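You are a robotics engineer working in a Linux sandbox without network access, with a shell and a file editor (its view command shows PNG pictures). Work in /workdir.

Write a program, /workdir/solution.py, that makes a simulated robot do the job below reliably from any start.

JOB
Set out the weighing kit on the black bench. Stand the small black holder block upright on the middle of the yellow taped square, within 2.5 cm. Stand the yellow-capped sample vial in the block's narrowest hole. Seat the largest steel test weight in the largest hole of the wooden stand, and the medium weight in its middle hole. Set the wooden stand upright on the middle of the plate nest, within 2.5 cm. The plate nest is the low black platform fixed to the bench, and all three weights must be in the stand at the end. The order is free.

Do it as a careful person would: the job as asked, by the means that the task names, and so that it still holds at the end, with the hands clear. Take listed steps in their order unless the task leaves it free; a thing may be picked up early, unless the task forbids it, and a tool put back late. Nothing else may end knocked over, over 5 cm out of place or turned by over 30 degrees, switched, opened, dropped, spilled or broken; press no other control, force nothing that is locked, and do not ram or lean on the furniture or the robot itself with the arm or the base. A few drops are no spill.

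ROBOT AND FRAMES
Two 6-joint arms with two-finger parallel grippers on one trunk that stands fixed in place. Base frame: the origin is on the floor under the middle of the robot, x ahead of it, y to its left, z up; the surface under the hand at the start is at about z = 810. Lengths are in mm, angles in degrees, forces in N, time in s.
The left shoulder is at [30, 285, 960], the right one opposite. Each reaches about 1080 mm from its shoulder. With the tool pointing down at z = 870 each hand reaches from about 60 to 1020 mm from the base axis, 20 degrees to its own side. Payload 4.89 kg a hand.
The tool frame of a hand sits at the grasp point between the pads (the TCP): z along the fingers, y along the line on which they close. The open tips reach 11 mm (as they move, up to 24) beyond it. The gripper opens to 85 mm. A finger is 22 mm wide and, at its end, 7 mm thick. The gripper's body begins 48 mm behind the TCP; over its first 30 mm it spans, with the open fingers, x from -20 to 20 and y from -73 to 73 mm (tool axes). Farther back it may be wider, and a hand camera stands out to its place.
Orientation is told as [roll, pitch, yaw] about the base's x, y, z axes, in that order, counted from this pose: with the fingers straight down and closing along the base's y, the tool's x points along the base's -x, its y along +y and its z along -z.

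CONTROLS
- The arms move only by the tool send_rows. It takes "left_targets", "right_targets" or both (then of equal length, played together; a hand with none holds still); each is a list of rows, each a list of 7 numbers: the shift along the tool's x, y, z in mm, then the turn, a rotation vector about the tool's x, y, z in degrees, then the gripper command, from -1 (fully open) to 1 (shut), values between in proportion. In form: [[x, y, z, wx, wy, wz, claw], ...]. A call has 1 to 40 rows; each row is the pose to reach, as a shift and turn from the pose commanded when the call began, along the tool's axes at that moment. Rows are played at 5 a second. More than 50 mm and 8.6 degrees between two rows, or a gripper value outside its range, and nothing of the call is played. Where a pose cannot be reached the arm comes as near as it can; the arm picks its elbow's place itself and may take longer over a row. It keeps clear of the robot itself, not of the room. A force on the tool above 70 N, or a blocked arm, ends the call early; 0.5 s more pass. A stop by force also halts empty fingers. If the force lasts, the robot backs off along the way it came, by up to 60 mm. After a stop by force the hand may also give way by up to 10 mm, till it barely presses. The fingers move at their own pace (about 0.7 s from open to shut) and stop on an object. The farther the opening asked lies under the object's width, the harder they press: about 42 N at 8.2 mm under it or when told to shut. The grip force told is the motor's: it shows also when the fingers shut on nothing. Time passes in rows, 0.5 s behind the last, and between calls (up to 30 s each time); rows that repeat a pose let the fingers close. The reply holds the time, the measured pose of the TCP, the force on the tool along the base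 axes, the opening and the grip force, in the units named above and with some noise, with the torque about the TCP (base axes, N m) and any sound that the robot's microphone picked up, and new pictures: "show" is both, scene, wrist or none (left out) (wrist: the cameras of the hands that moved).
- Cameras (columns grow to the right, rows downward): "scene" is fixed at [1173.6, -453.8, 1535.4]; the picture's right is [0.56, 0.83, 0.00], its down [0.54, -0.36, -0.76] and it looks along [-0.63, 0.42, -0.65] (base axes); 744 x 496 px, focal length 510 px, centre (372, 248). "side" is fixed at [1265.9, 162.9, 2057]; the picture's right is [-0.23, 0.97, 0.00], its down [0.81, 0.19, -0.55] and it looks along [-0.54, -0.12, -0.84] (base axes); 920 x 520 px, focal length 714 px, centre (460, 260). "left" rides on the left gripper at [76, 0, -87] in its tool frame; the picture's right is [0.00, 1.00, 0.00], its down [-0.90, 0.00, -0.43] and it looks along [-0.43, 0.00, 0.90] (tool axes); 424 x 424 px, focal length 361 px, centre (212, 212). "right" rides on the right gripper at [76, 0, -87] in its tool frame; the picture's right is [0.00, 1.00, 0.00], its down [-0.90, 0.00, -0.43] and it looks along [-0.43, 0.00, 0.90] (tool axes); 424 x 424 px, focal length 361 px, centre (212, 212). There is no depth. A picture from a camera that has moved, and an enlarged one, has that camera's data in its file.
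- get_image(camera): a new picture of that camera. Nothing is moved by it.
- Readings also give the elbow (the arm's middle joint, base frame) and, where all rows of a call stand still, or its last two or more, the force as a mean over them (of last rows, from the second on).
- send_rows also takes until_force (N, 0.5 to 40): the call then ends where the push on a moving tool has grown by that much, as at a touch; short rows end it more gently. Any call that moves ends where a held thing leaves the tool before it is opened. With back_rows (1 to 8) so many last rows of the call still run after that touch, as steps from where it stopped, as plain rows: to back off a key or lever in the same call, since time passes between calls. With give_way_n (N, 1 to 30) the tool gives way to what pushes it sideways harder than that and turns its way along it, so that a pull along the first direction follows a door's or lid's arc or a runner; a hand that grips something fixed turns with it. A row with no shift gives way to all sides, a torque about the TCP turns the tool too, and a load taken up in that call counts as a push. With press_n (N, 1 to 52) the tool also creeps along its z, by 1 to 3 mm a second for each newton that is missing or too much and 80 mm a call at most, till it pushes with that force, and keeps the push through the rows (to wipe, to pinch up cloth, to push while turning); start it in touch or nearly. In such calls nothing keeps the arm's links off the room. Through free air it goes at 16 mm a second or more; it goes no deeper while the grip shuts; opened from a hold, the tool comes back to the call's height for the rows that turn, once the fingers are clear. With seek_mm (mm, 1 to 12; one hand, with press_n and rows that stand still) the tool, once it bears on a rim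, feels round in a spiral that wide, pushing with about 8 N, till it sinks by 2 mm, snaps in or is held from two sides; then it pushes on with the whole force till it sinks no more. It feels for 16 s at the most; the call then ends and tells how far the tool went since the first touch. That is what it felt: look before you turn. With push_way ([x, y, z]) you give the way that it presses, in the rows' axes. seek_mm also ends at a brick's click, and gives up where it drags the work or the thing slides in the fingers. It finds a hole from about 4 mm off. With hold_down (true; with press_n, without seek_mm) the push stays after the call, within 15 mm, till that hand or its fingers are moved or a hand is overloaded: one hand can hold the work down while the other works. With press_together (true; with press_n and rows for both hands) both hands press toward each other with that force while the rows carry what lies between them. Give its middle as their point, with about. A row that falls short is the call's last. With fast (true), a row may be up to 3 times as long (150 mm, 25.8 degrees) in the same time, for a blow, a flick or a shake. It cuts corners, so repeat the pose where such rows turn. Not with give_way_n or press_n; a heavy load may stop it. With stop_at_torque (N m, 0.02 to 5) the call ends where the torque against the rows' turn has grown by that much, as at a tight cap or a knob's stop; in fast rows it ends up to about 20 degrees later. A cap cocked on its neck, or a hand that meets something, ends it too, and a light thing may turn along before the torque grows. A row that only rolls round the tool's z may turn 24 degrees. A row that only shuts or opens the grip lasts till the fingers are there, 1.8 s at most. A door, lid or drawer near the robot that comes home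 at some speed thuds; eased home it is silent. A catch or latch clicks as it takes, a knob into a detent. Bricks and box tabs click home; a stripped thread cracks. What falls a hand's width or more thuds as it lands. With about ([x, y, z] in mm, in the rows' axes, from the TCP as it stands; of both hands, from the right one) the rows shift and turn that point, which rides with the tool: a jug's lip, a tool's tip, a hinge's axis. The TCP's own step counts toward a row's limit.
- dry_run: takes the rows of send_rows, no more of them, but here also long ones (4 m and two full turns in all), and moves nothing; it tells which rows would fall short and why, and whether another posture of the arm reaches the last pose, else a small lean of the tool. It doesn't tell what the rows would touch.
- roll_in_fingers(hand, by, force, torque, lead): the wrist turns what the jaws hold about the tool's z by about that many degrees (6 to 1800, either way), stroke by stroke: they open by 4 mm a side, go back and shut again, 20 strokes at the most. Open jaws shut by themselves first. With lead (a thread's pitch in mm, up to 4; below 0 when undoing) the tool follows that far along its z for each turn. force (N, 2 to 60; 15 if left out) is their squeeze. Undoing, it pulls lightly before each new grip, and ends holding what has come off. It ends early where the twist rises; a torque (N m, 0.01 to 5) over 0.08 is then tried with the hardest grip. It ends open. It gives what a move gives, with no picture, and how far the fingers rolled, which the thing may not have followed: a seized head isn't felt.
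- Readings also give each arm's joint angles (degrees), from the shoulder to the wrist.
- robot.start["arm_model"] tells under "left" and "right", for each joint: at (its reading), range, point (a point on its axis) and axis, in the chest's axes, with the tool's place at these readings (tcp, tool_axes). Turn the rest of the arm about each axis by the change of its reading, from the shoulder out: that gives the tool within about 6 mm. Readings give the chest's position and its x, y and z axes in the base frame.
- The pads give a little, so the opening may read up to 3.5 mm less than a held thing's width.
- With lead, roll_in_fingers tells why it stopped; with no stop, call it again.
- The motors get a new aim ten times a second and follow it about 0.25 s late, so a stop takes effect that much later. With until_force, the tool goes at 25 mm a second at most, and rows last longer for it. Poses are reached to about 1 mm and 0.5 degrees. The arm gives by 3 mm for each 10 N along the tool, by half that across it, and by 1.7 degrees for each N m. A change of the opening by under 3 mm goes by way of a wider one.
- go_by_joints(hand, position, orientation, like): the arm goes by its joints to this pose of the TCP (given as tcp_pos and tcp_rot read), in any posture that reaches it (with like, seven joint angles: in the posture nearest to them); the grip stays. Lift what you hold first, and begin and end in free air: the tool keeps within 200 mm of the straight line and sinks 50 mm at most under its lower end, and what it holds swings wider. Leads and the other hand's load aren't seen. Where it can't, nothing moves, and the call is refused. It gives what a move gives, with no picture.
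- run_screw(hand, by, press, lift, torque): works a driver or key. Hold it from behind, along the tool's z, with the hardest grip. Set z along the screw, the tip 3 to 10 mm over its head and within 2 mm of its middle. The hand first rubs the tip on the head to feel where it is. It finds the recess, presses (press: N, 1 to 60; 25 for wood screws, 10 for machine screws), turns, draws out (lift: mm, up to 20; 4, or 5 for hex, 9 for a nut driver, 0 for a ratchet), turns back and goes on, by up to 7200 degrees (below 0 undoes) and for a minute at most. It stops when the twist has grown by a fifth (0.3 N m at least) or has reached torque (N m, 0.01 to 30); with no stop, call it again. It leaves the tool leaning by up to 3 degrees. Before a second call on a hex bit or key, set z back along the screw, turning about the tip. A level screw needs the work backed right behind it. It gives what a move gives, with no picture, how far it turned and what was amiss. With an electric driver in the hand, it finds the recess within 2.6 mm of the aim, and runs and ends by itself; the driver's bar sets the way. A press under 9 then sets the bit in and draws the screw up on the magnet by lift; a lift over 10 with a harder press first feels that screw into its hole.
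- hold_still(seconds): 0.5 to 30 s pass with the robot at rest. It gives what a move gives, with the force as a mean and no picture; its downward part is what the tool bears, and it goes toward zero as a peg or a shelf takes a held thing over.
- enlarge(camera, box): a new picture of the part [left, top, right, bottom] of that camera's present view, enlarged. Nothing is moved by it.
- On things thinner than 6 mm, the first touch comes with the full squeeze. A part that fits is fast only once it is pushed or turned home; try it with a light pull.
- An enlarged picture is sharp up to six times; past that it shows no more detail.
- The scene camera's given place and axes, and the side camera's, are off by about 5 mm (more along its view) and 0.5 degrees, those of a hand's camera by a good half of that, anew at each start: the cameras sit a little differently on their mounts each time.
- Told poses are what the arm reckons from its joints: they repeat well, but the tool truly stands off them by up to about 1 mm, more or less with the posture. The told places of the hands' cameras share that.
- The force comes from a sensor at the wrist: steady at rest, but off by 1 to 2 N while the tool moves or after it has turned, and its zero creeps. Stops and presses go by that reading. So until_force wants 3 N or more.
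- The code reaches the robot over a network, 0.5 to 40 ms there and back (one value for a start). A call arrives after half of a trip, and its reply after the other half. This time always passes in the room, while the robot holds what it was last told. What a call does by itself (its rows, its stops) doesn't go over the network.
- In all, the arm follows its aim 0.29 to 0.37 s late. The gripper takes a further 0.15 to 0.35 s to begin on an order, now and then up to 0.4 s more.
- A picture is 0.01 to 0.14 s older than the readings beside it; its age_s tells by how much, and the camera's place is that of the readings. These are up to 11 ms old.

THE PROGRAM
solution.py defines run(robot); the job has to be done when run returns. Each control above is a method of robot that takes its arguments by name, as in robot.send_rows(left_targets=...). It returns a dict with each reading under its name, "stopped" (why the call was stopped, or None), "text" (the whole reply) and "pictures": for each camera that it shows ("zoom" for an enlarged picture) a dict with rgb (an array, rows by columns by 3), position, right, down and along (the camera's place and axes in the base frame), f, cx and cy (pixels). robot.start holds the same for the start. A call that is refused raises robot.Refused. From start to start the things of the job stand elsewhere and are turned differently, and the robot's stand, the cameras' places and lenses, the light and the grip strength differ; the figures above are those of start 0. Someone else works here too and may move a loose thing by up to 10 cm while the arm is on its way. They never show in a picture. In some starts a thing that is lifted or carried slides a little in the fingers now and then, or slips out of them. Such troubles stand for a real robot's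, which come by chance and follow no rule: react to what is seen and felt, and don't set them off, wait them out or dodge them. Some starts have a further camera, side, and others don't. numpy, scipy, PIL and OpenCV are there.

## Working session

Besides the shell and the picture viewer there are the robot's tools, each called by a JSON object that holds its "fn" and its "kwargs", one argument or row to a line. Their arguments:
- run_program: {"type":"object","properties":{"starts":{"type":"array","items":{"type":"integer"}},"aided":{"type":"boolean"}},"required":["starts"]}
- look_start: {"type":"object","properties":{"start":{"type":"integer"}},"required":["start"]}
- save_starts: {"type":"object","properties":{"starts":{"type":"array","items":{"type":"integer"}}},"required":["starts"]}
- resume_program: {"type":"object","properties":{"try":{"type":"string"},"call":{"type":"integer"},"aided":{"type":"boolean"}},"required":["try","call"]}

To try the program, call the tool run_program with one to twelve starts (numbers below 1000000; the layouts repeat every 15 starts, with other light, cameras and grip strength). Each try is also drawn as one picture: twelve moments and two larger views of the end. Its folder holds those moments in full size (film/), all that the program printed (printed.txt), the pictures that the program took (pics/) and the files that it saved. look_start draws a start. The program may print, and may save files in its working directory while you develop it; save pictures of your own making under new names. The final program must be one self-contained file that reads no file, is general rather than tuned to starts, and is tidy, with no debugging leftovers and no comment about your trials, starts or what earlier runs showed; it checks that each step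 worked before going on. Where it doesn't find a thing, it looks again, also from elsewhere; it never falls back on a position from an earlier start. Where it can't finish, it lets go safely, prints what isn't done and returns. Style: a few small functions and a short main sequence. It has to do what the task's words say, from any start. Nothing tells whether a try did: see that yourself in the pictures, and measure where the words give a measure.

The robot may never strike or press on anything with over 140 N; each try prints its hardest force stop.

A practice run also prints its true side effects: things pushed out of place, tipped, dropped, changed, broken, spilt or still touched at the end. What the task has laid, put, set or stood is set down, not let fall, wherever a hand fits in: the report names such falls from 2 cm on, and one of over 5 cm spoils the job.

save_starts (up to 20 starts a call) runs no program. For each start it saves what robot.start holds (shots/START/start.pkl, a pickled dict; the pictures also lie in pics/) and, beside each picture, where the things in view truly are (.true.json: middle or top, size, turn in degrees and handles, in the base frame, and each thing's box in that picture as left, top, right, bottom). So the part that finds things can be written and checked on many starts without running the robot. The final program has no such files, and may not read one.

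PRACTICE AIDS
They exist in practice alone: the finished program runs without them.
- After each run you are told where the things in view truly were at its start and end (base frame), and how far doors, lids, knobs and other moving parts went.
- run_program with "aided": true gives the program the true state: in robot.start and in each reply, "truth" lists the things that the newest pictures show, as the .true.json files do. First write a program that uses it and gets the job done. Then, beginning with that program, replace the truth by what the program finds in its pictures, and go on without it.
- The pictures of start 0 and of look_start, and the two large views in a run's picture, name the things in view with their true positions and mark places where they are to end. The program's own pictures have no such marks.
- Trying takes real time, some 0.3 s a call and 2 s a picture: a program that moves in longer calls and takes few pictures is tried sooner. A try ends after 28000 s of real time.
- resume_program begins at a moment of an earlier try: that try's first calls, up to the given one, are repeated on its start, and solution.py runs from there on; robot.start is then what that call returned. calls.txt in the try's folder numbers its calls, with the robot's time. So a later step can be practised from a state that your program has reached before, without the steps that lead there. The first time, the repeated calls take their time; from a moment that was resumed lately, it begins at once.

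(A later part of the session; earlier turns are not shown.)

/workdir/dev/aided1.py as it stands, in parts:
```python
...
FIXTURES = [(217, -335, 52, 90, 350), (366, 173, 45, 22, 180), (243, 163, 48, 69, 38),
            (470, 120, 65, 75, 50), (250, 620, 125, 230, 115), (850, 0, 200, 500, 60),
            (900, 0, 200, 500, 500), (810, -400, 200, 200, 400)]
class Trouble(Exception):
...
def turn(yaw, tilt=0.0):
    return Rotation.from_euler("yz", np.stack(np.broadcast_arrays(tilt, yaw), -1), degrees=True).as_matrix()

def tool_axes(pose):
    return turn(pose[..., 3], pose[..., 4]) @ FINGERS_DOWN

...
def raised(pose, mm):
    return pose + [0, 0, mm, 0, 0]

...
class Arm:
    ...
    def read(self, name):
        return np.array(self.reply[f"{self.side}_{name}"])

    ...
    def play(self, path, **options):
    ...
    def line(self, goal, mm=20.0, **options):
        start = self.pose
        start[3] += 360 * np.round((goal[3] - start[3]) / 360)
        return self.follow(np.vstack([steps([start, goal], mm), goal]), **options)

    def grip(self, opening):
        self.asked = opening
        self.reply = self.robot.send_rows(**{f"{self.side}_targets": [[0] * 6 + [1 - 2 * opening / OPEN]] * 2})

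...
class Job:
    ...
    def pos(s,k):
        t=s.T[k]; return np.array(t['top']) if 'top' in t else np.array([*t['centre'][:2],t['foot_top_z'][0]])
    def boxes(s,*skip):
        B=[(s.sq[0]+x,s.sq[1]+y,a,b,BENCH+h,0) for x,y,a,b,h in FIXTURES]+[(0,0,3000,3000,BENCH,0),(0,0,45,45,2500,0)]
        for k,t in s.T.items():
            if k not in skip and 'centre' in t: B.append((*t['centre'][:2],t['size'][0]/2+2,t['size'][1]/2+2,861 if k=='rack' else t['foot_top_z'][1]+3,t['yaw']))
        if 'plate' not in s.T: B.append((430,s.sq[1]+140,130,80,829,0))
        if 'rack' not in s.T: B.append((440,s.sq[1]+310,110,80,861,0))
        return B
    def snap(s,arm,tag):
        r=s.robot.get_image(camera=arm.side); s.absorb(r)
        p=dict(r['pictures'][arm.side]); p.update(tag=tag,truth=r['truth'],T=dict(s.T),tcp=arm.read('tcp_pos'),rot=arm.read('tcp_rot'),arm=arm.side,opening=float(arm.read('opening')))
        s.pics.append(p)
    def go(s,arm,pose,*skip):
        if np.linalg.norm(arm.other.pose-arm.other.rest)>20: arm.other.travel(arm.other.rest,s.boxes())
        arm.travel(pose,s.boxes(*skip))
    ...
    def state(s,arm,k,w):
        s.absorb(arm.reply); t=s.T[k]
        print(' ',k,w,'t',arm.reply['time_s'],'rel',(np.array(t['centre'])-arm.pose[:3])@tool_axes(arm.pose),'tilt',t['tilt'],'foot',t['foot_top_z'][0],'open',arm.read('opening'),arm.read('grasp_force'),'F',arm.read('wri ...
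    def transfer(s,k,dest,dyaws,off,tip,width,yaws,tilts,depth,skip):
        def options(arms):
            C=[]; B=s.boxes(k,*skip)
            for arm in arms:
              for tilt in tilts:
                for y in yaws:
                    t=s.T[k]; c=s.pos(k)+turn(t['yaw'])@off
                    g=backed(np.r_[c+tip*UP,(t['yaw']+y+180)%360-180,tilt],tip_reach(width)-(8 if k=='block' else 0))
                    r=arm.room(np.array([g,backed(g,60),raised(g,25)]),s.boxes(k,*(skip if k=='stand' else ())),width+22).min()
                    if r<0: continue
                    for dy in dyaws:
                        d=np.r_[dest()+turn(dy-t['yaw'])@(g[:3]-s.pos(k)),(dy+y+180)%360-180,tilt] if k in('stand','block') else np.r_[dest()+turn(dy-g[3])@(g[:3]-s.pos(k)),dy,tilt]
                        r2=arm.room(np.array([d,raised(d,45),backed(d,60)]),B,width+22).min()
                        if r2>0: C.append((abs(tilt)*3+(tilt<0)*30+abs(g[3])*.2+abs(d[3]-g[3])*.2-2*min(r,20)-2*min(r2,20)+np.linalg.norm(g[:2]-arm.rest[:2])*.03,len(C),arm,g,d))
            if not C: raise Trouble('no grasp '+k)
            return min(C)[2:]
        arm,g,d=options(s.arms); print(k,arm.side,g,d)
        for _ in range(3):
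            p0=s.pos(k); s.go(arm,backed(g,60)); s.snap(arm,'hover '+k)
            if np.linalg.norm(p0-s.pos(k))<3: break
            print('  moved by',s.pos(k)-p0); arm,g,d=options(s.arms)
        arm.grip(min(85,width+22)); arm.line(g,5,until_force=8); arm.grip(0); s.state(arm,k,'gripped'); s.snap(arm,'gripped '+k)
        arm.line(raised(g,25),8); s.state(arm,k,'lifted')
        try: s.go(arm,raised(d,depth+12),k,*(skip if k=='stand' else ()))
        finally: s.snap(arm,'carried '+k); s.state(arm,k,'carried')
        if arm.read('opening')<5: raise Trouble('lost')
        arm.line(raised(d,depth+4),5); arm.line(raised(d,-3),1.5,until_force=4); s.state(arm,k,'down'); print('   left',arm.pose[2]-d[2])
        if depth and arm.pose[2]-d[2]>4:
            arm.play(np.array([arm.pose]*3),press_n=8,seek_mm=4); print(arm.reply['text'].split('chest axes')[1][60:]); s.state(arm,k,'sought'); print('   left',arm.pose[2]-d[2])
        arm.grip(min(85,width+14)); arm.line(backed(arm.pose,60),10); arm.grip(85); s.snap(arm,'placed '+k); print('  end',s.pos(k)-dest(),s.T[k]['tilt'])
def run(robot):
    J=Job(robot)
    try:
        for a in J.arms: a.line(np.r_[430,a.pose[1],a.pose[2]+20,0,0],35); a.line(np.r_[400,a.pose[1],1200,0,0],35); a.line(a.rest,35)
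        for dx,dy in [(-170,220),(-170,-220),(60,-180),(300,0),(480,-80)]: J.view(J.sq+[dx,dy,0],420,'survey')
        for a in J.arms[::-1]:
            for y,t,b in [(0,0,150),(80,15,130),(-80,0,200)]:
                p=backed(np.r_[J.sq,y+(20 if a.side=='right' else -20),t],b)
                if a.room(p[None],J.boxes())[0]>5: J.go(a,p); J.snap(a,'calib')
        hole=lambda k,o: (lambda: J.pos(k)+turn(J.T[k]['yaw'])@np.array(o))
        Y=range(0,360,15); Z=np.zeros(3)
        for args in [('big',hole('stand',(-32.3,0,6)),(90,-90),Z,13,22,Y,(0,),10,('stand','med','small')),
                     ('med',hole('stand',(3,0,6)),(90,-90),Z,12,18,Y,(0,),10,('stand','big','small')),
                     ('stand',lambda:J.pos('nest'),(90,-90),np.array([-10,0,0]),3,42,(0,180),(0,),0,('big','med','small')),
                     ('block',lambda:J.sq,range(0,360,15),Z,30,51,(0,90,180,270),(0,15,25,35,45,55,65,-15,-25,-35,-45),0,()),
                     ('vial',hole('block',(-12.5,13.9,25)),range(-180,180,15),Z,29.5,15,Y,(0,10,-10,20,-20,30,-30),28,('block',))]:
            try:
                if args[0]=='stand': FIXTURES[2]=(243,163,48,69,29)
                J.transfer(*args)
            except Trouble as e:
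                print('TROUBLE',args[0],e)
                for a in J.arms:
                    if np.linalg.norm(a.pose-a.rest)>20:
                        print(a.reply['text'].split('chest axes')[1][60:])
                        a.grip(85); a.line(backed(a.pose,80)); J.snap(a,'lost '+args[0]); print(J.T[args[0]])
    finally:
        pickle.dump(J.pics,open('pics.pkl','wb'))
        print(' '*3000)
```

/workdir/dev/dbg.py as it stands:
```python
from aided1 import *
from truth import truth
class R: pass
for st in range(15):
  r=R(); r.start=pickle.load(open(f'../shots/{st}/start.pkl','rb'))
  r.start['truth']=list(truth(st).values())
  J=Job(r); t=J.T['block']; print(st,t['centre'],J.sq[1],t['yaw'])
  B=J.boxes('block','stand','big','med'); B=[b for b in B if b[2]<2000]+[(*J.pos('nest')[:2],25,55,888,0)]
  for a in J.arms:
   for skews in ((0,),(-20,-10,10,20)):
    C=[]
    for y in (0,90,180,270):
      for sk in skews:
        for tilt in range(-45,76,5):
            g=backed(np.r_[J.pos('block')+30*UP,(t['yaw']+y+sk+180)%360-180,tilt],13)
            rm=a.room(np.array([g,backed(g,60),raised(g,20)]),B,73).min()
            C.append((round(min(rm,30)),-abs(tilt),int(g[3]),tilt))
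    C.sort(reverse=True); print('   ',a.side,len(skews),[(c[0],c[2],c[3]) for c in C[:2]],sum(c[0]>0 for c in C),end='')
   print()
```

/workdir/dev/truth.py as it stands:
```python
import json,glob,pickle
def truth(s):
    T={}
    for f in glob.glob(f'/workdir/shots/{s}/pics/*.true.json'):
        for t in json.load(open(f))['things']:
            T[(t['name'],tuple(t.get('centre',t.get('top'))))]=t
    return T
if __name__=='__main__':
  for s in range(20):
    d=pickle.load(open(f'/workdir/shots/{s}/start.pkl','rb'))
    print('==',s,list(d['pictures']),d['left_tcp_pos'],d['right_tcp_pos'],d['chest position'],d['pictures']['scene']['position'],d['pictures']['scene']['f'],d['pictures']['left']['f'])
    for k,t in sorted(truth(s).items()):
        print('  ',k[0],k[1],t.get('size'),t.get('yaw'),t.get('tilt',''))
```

View /workdir/dev/a.png

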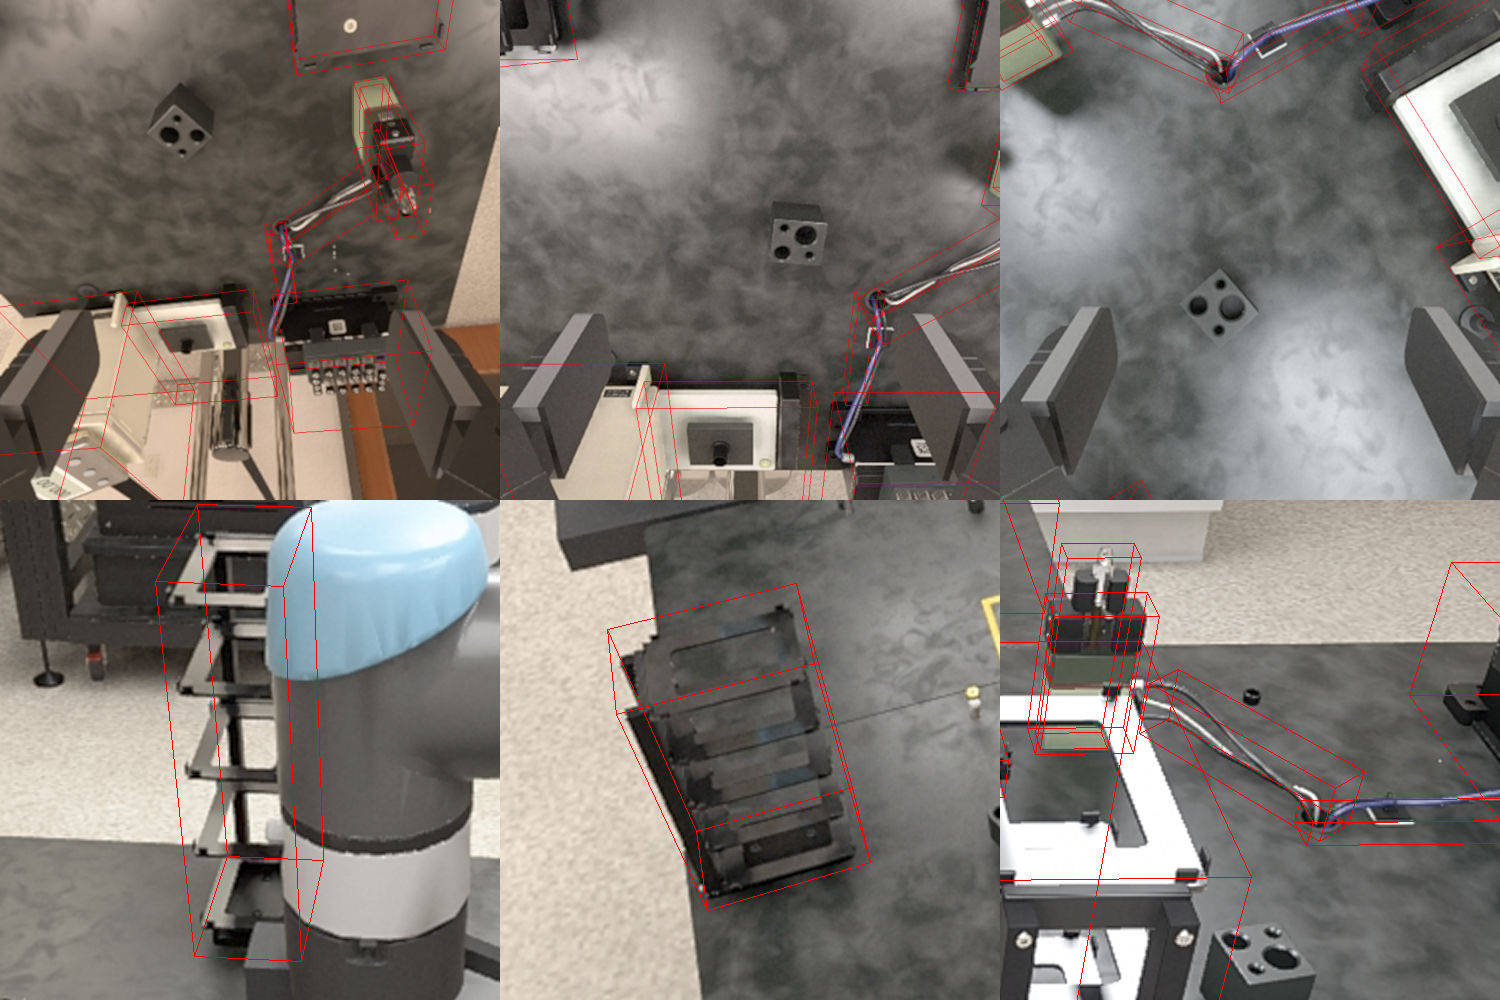

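```bash
cd /workdir/dev; python3 - <<'E'
import re
s=open('aided1.py').read()
s=re.sub(r'FIXTURES = \[.*?\]\n', '''FIXTURES = [(217,-332,48,84,340,0),(366,173,41,19,130,0),(243,163,42,62,29,0),(359,173,28,12,177,0),(475,122,85,16,48,-55),(250,620,125,230,115,0),
   (800,-120,150,110,45,0),(790,-335,180,130,340,0),(800,130,130,110,130,0),(590,55,80,20,22,0),(850,-90,150,120,450,0)]+[(243+i*38,163+j*58,10,12,37,0) for i in(-1,1) for j in (-1,1)]
''', s, count=1, flags=re.S)
s=s.replace("BENCH+h,0) for x,y,a,b,h in FIXTURES","BENCH+h,w) for x,y,a,b,h,w in FIXTURES")
s=s.replace("                if args[0]=='stand': FIXTURES[2]=(243,163,48,69,29)\n","")
s=s.replace("""        arm.line(raised(g,25),8); s.state(arm,k,'lifted')
        try: s.go(arm,raised(d,depth+12),k,*(skip if k=='stand' else ()))
        finally: s.snap(arm,'carried '+k); s.state(arm,k,'carried')
""","""        t=s.T[k]; pts=[s.pos(k)+turn(t['yaw'])@np.array([i*(t['size'][0]/2-5),j*(t['size'][1]/2-5),3]) for i in(-1,-.33,.33,1) for j in (-1,1)]
        arm.load=np.c_[(np.array(pts)-g[:3])@tool_axes(g),np.full(8,14)]
        try:
            if not arm.line(raised(g,25),8): raise Trouble('lift')
            s.state(arm,k,'lifted')
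            s.go(arm,raised(d,depth+16),k,*(skip if k=='stand' else ()))
        finally: arm.load=np.zeros((0,4)); s.snap(arm,'carried '+k); s.state(arm,k,'carried')
""")
s=s.replace("(0,90,180,270),(0,15,25,35,45,55,65,-15,-25,-35,-45)","[a+b for a in (0,90,180,270) for b in (0,-10,10,-20,20)],(0,15,25,35,40,45,55,65,-15,-25,-35,-40)")
s=s.replace("C.append((abs(tilt)*3+","C.append(((k=='block')*abs((y+45)%90-45)*2+abs(tilt)*(1 if k=='block' else 3)+")
s=s.replace("lambda:J.sq,range(0,360,15)","lambda:J.sq,range(0,360,30)")
s=s.replace("arm.grip(min(85,width+22)); arm.line(g","arm.grip(85 if k=='block' else width+22); arm.line(g")
s=s.replace("""            arm.play(np.array([arm.pose]*3),press_n=8,seek_mm=4); print(arm.reply['text'].split('chest axes')[1][60:]);""","""            arm.play(np.array([arm.pose]*3),press_n=4,seek_mm=3);""")
s=s.replace("print(' '*3000)","print(' '*3000,end='')")
open('aided1.py','w').write(s)
E
python3 dbg.py | grep -A2 '^[0678] \|^14'; cp aided1.py ../solution.py
```

```text
0 [918.0, -108.0, 836.0] -60.0 175.0
    left 1 [(26, 175, 40), (26, -5, -40)] 8    left 4 [(30, 15, -40), (30, 5, -40)] 21
    right 1 [(16, 175, 65), (13, 175, 60)] 8    right 4 [(30, 155, 35), (30, -25, -35)] 33
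--
6 [890.0, 58.0, 836.0] 40.0 -5.0
    left 1 [(30, 175, 5), (30, -5, -5)] 23    left 4 [(30, 155, 5), (30, 105, 5)] 82
    right 1 [(30, 175, 35), (30, -5, -35)] 18    right 4 [(30, 165, 25), (30, 155, 25)] 43
7 [1089.0, -440.0, 836.0] -310.0 -92.0
    left 1 [(-999, 178, 0), (-999, 88, 0)] 0    left 4 [(-999, 168, 0), (-999, 158, 0)] 0
    right 1 [(-27, -2, -35), (-30, -2, -40)] 0    right 4 [(26, 158, 55), (24, 158, 45)] 8
8 [943.0, -58.0, 836.0] -60.0 139.0
    left 1 [(10, 139, 40), (10, -41, -40)] 6    left 4 [(16, 149, 40), (16, -31, -40)] 8
    right 1 [(17, 139, 30), (17, -41, -30)] 8    right 4 [(30, 159, 35), (30, -21, -35)] 28
--
14 [944.0, -38.0, 836.0] -10.0 82.0
    left 1 [(13, 172, 45), (13, -8, -45)] 4    left 4 [(25, 12, -40), (25, -168, 40)] 20
    right 1 [(30, 172, 60), (30, 172, 65)] 11    right 4 [(30, 152, 35), (30, -28, -35)] 30
```

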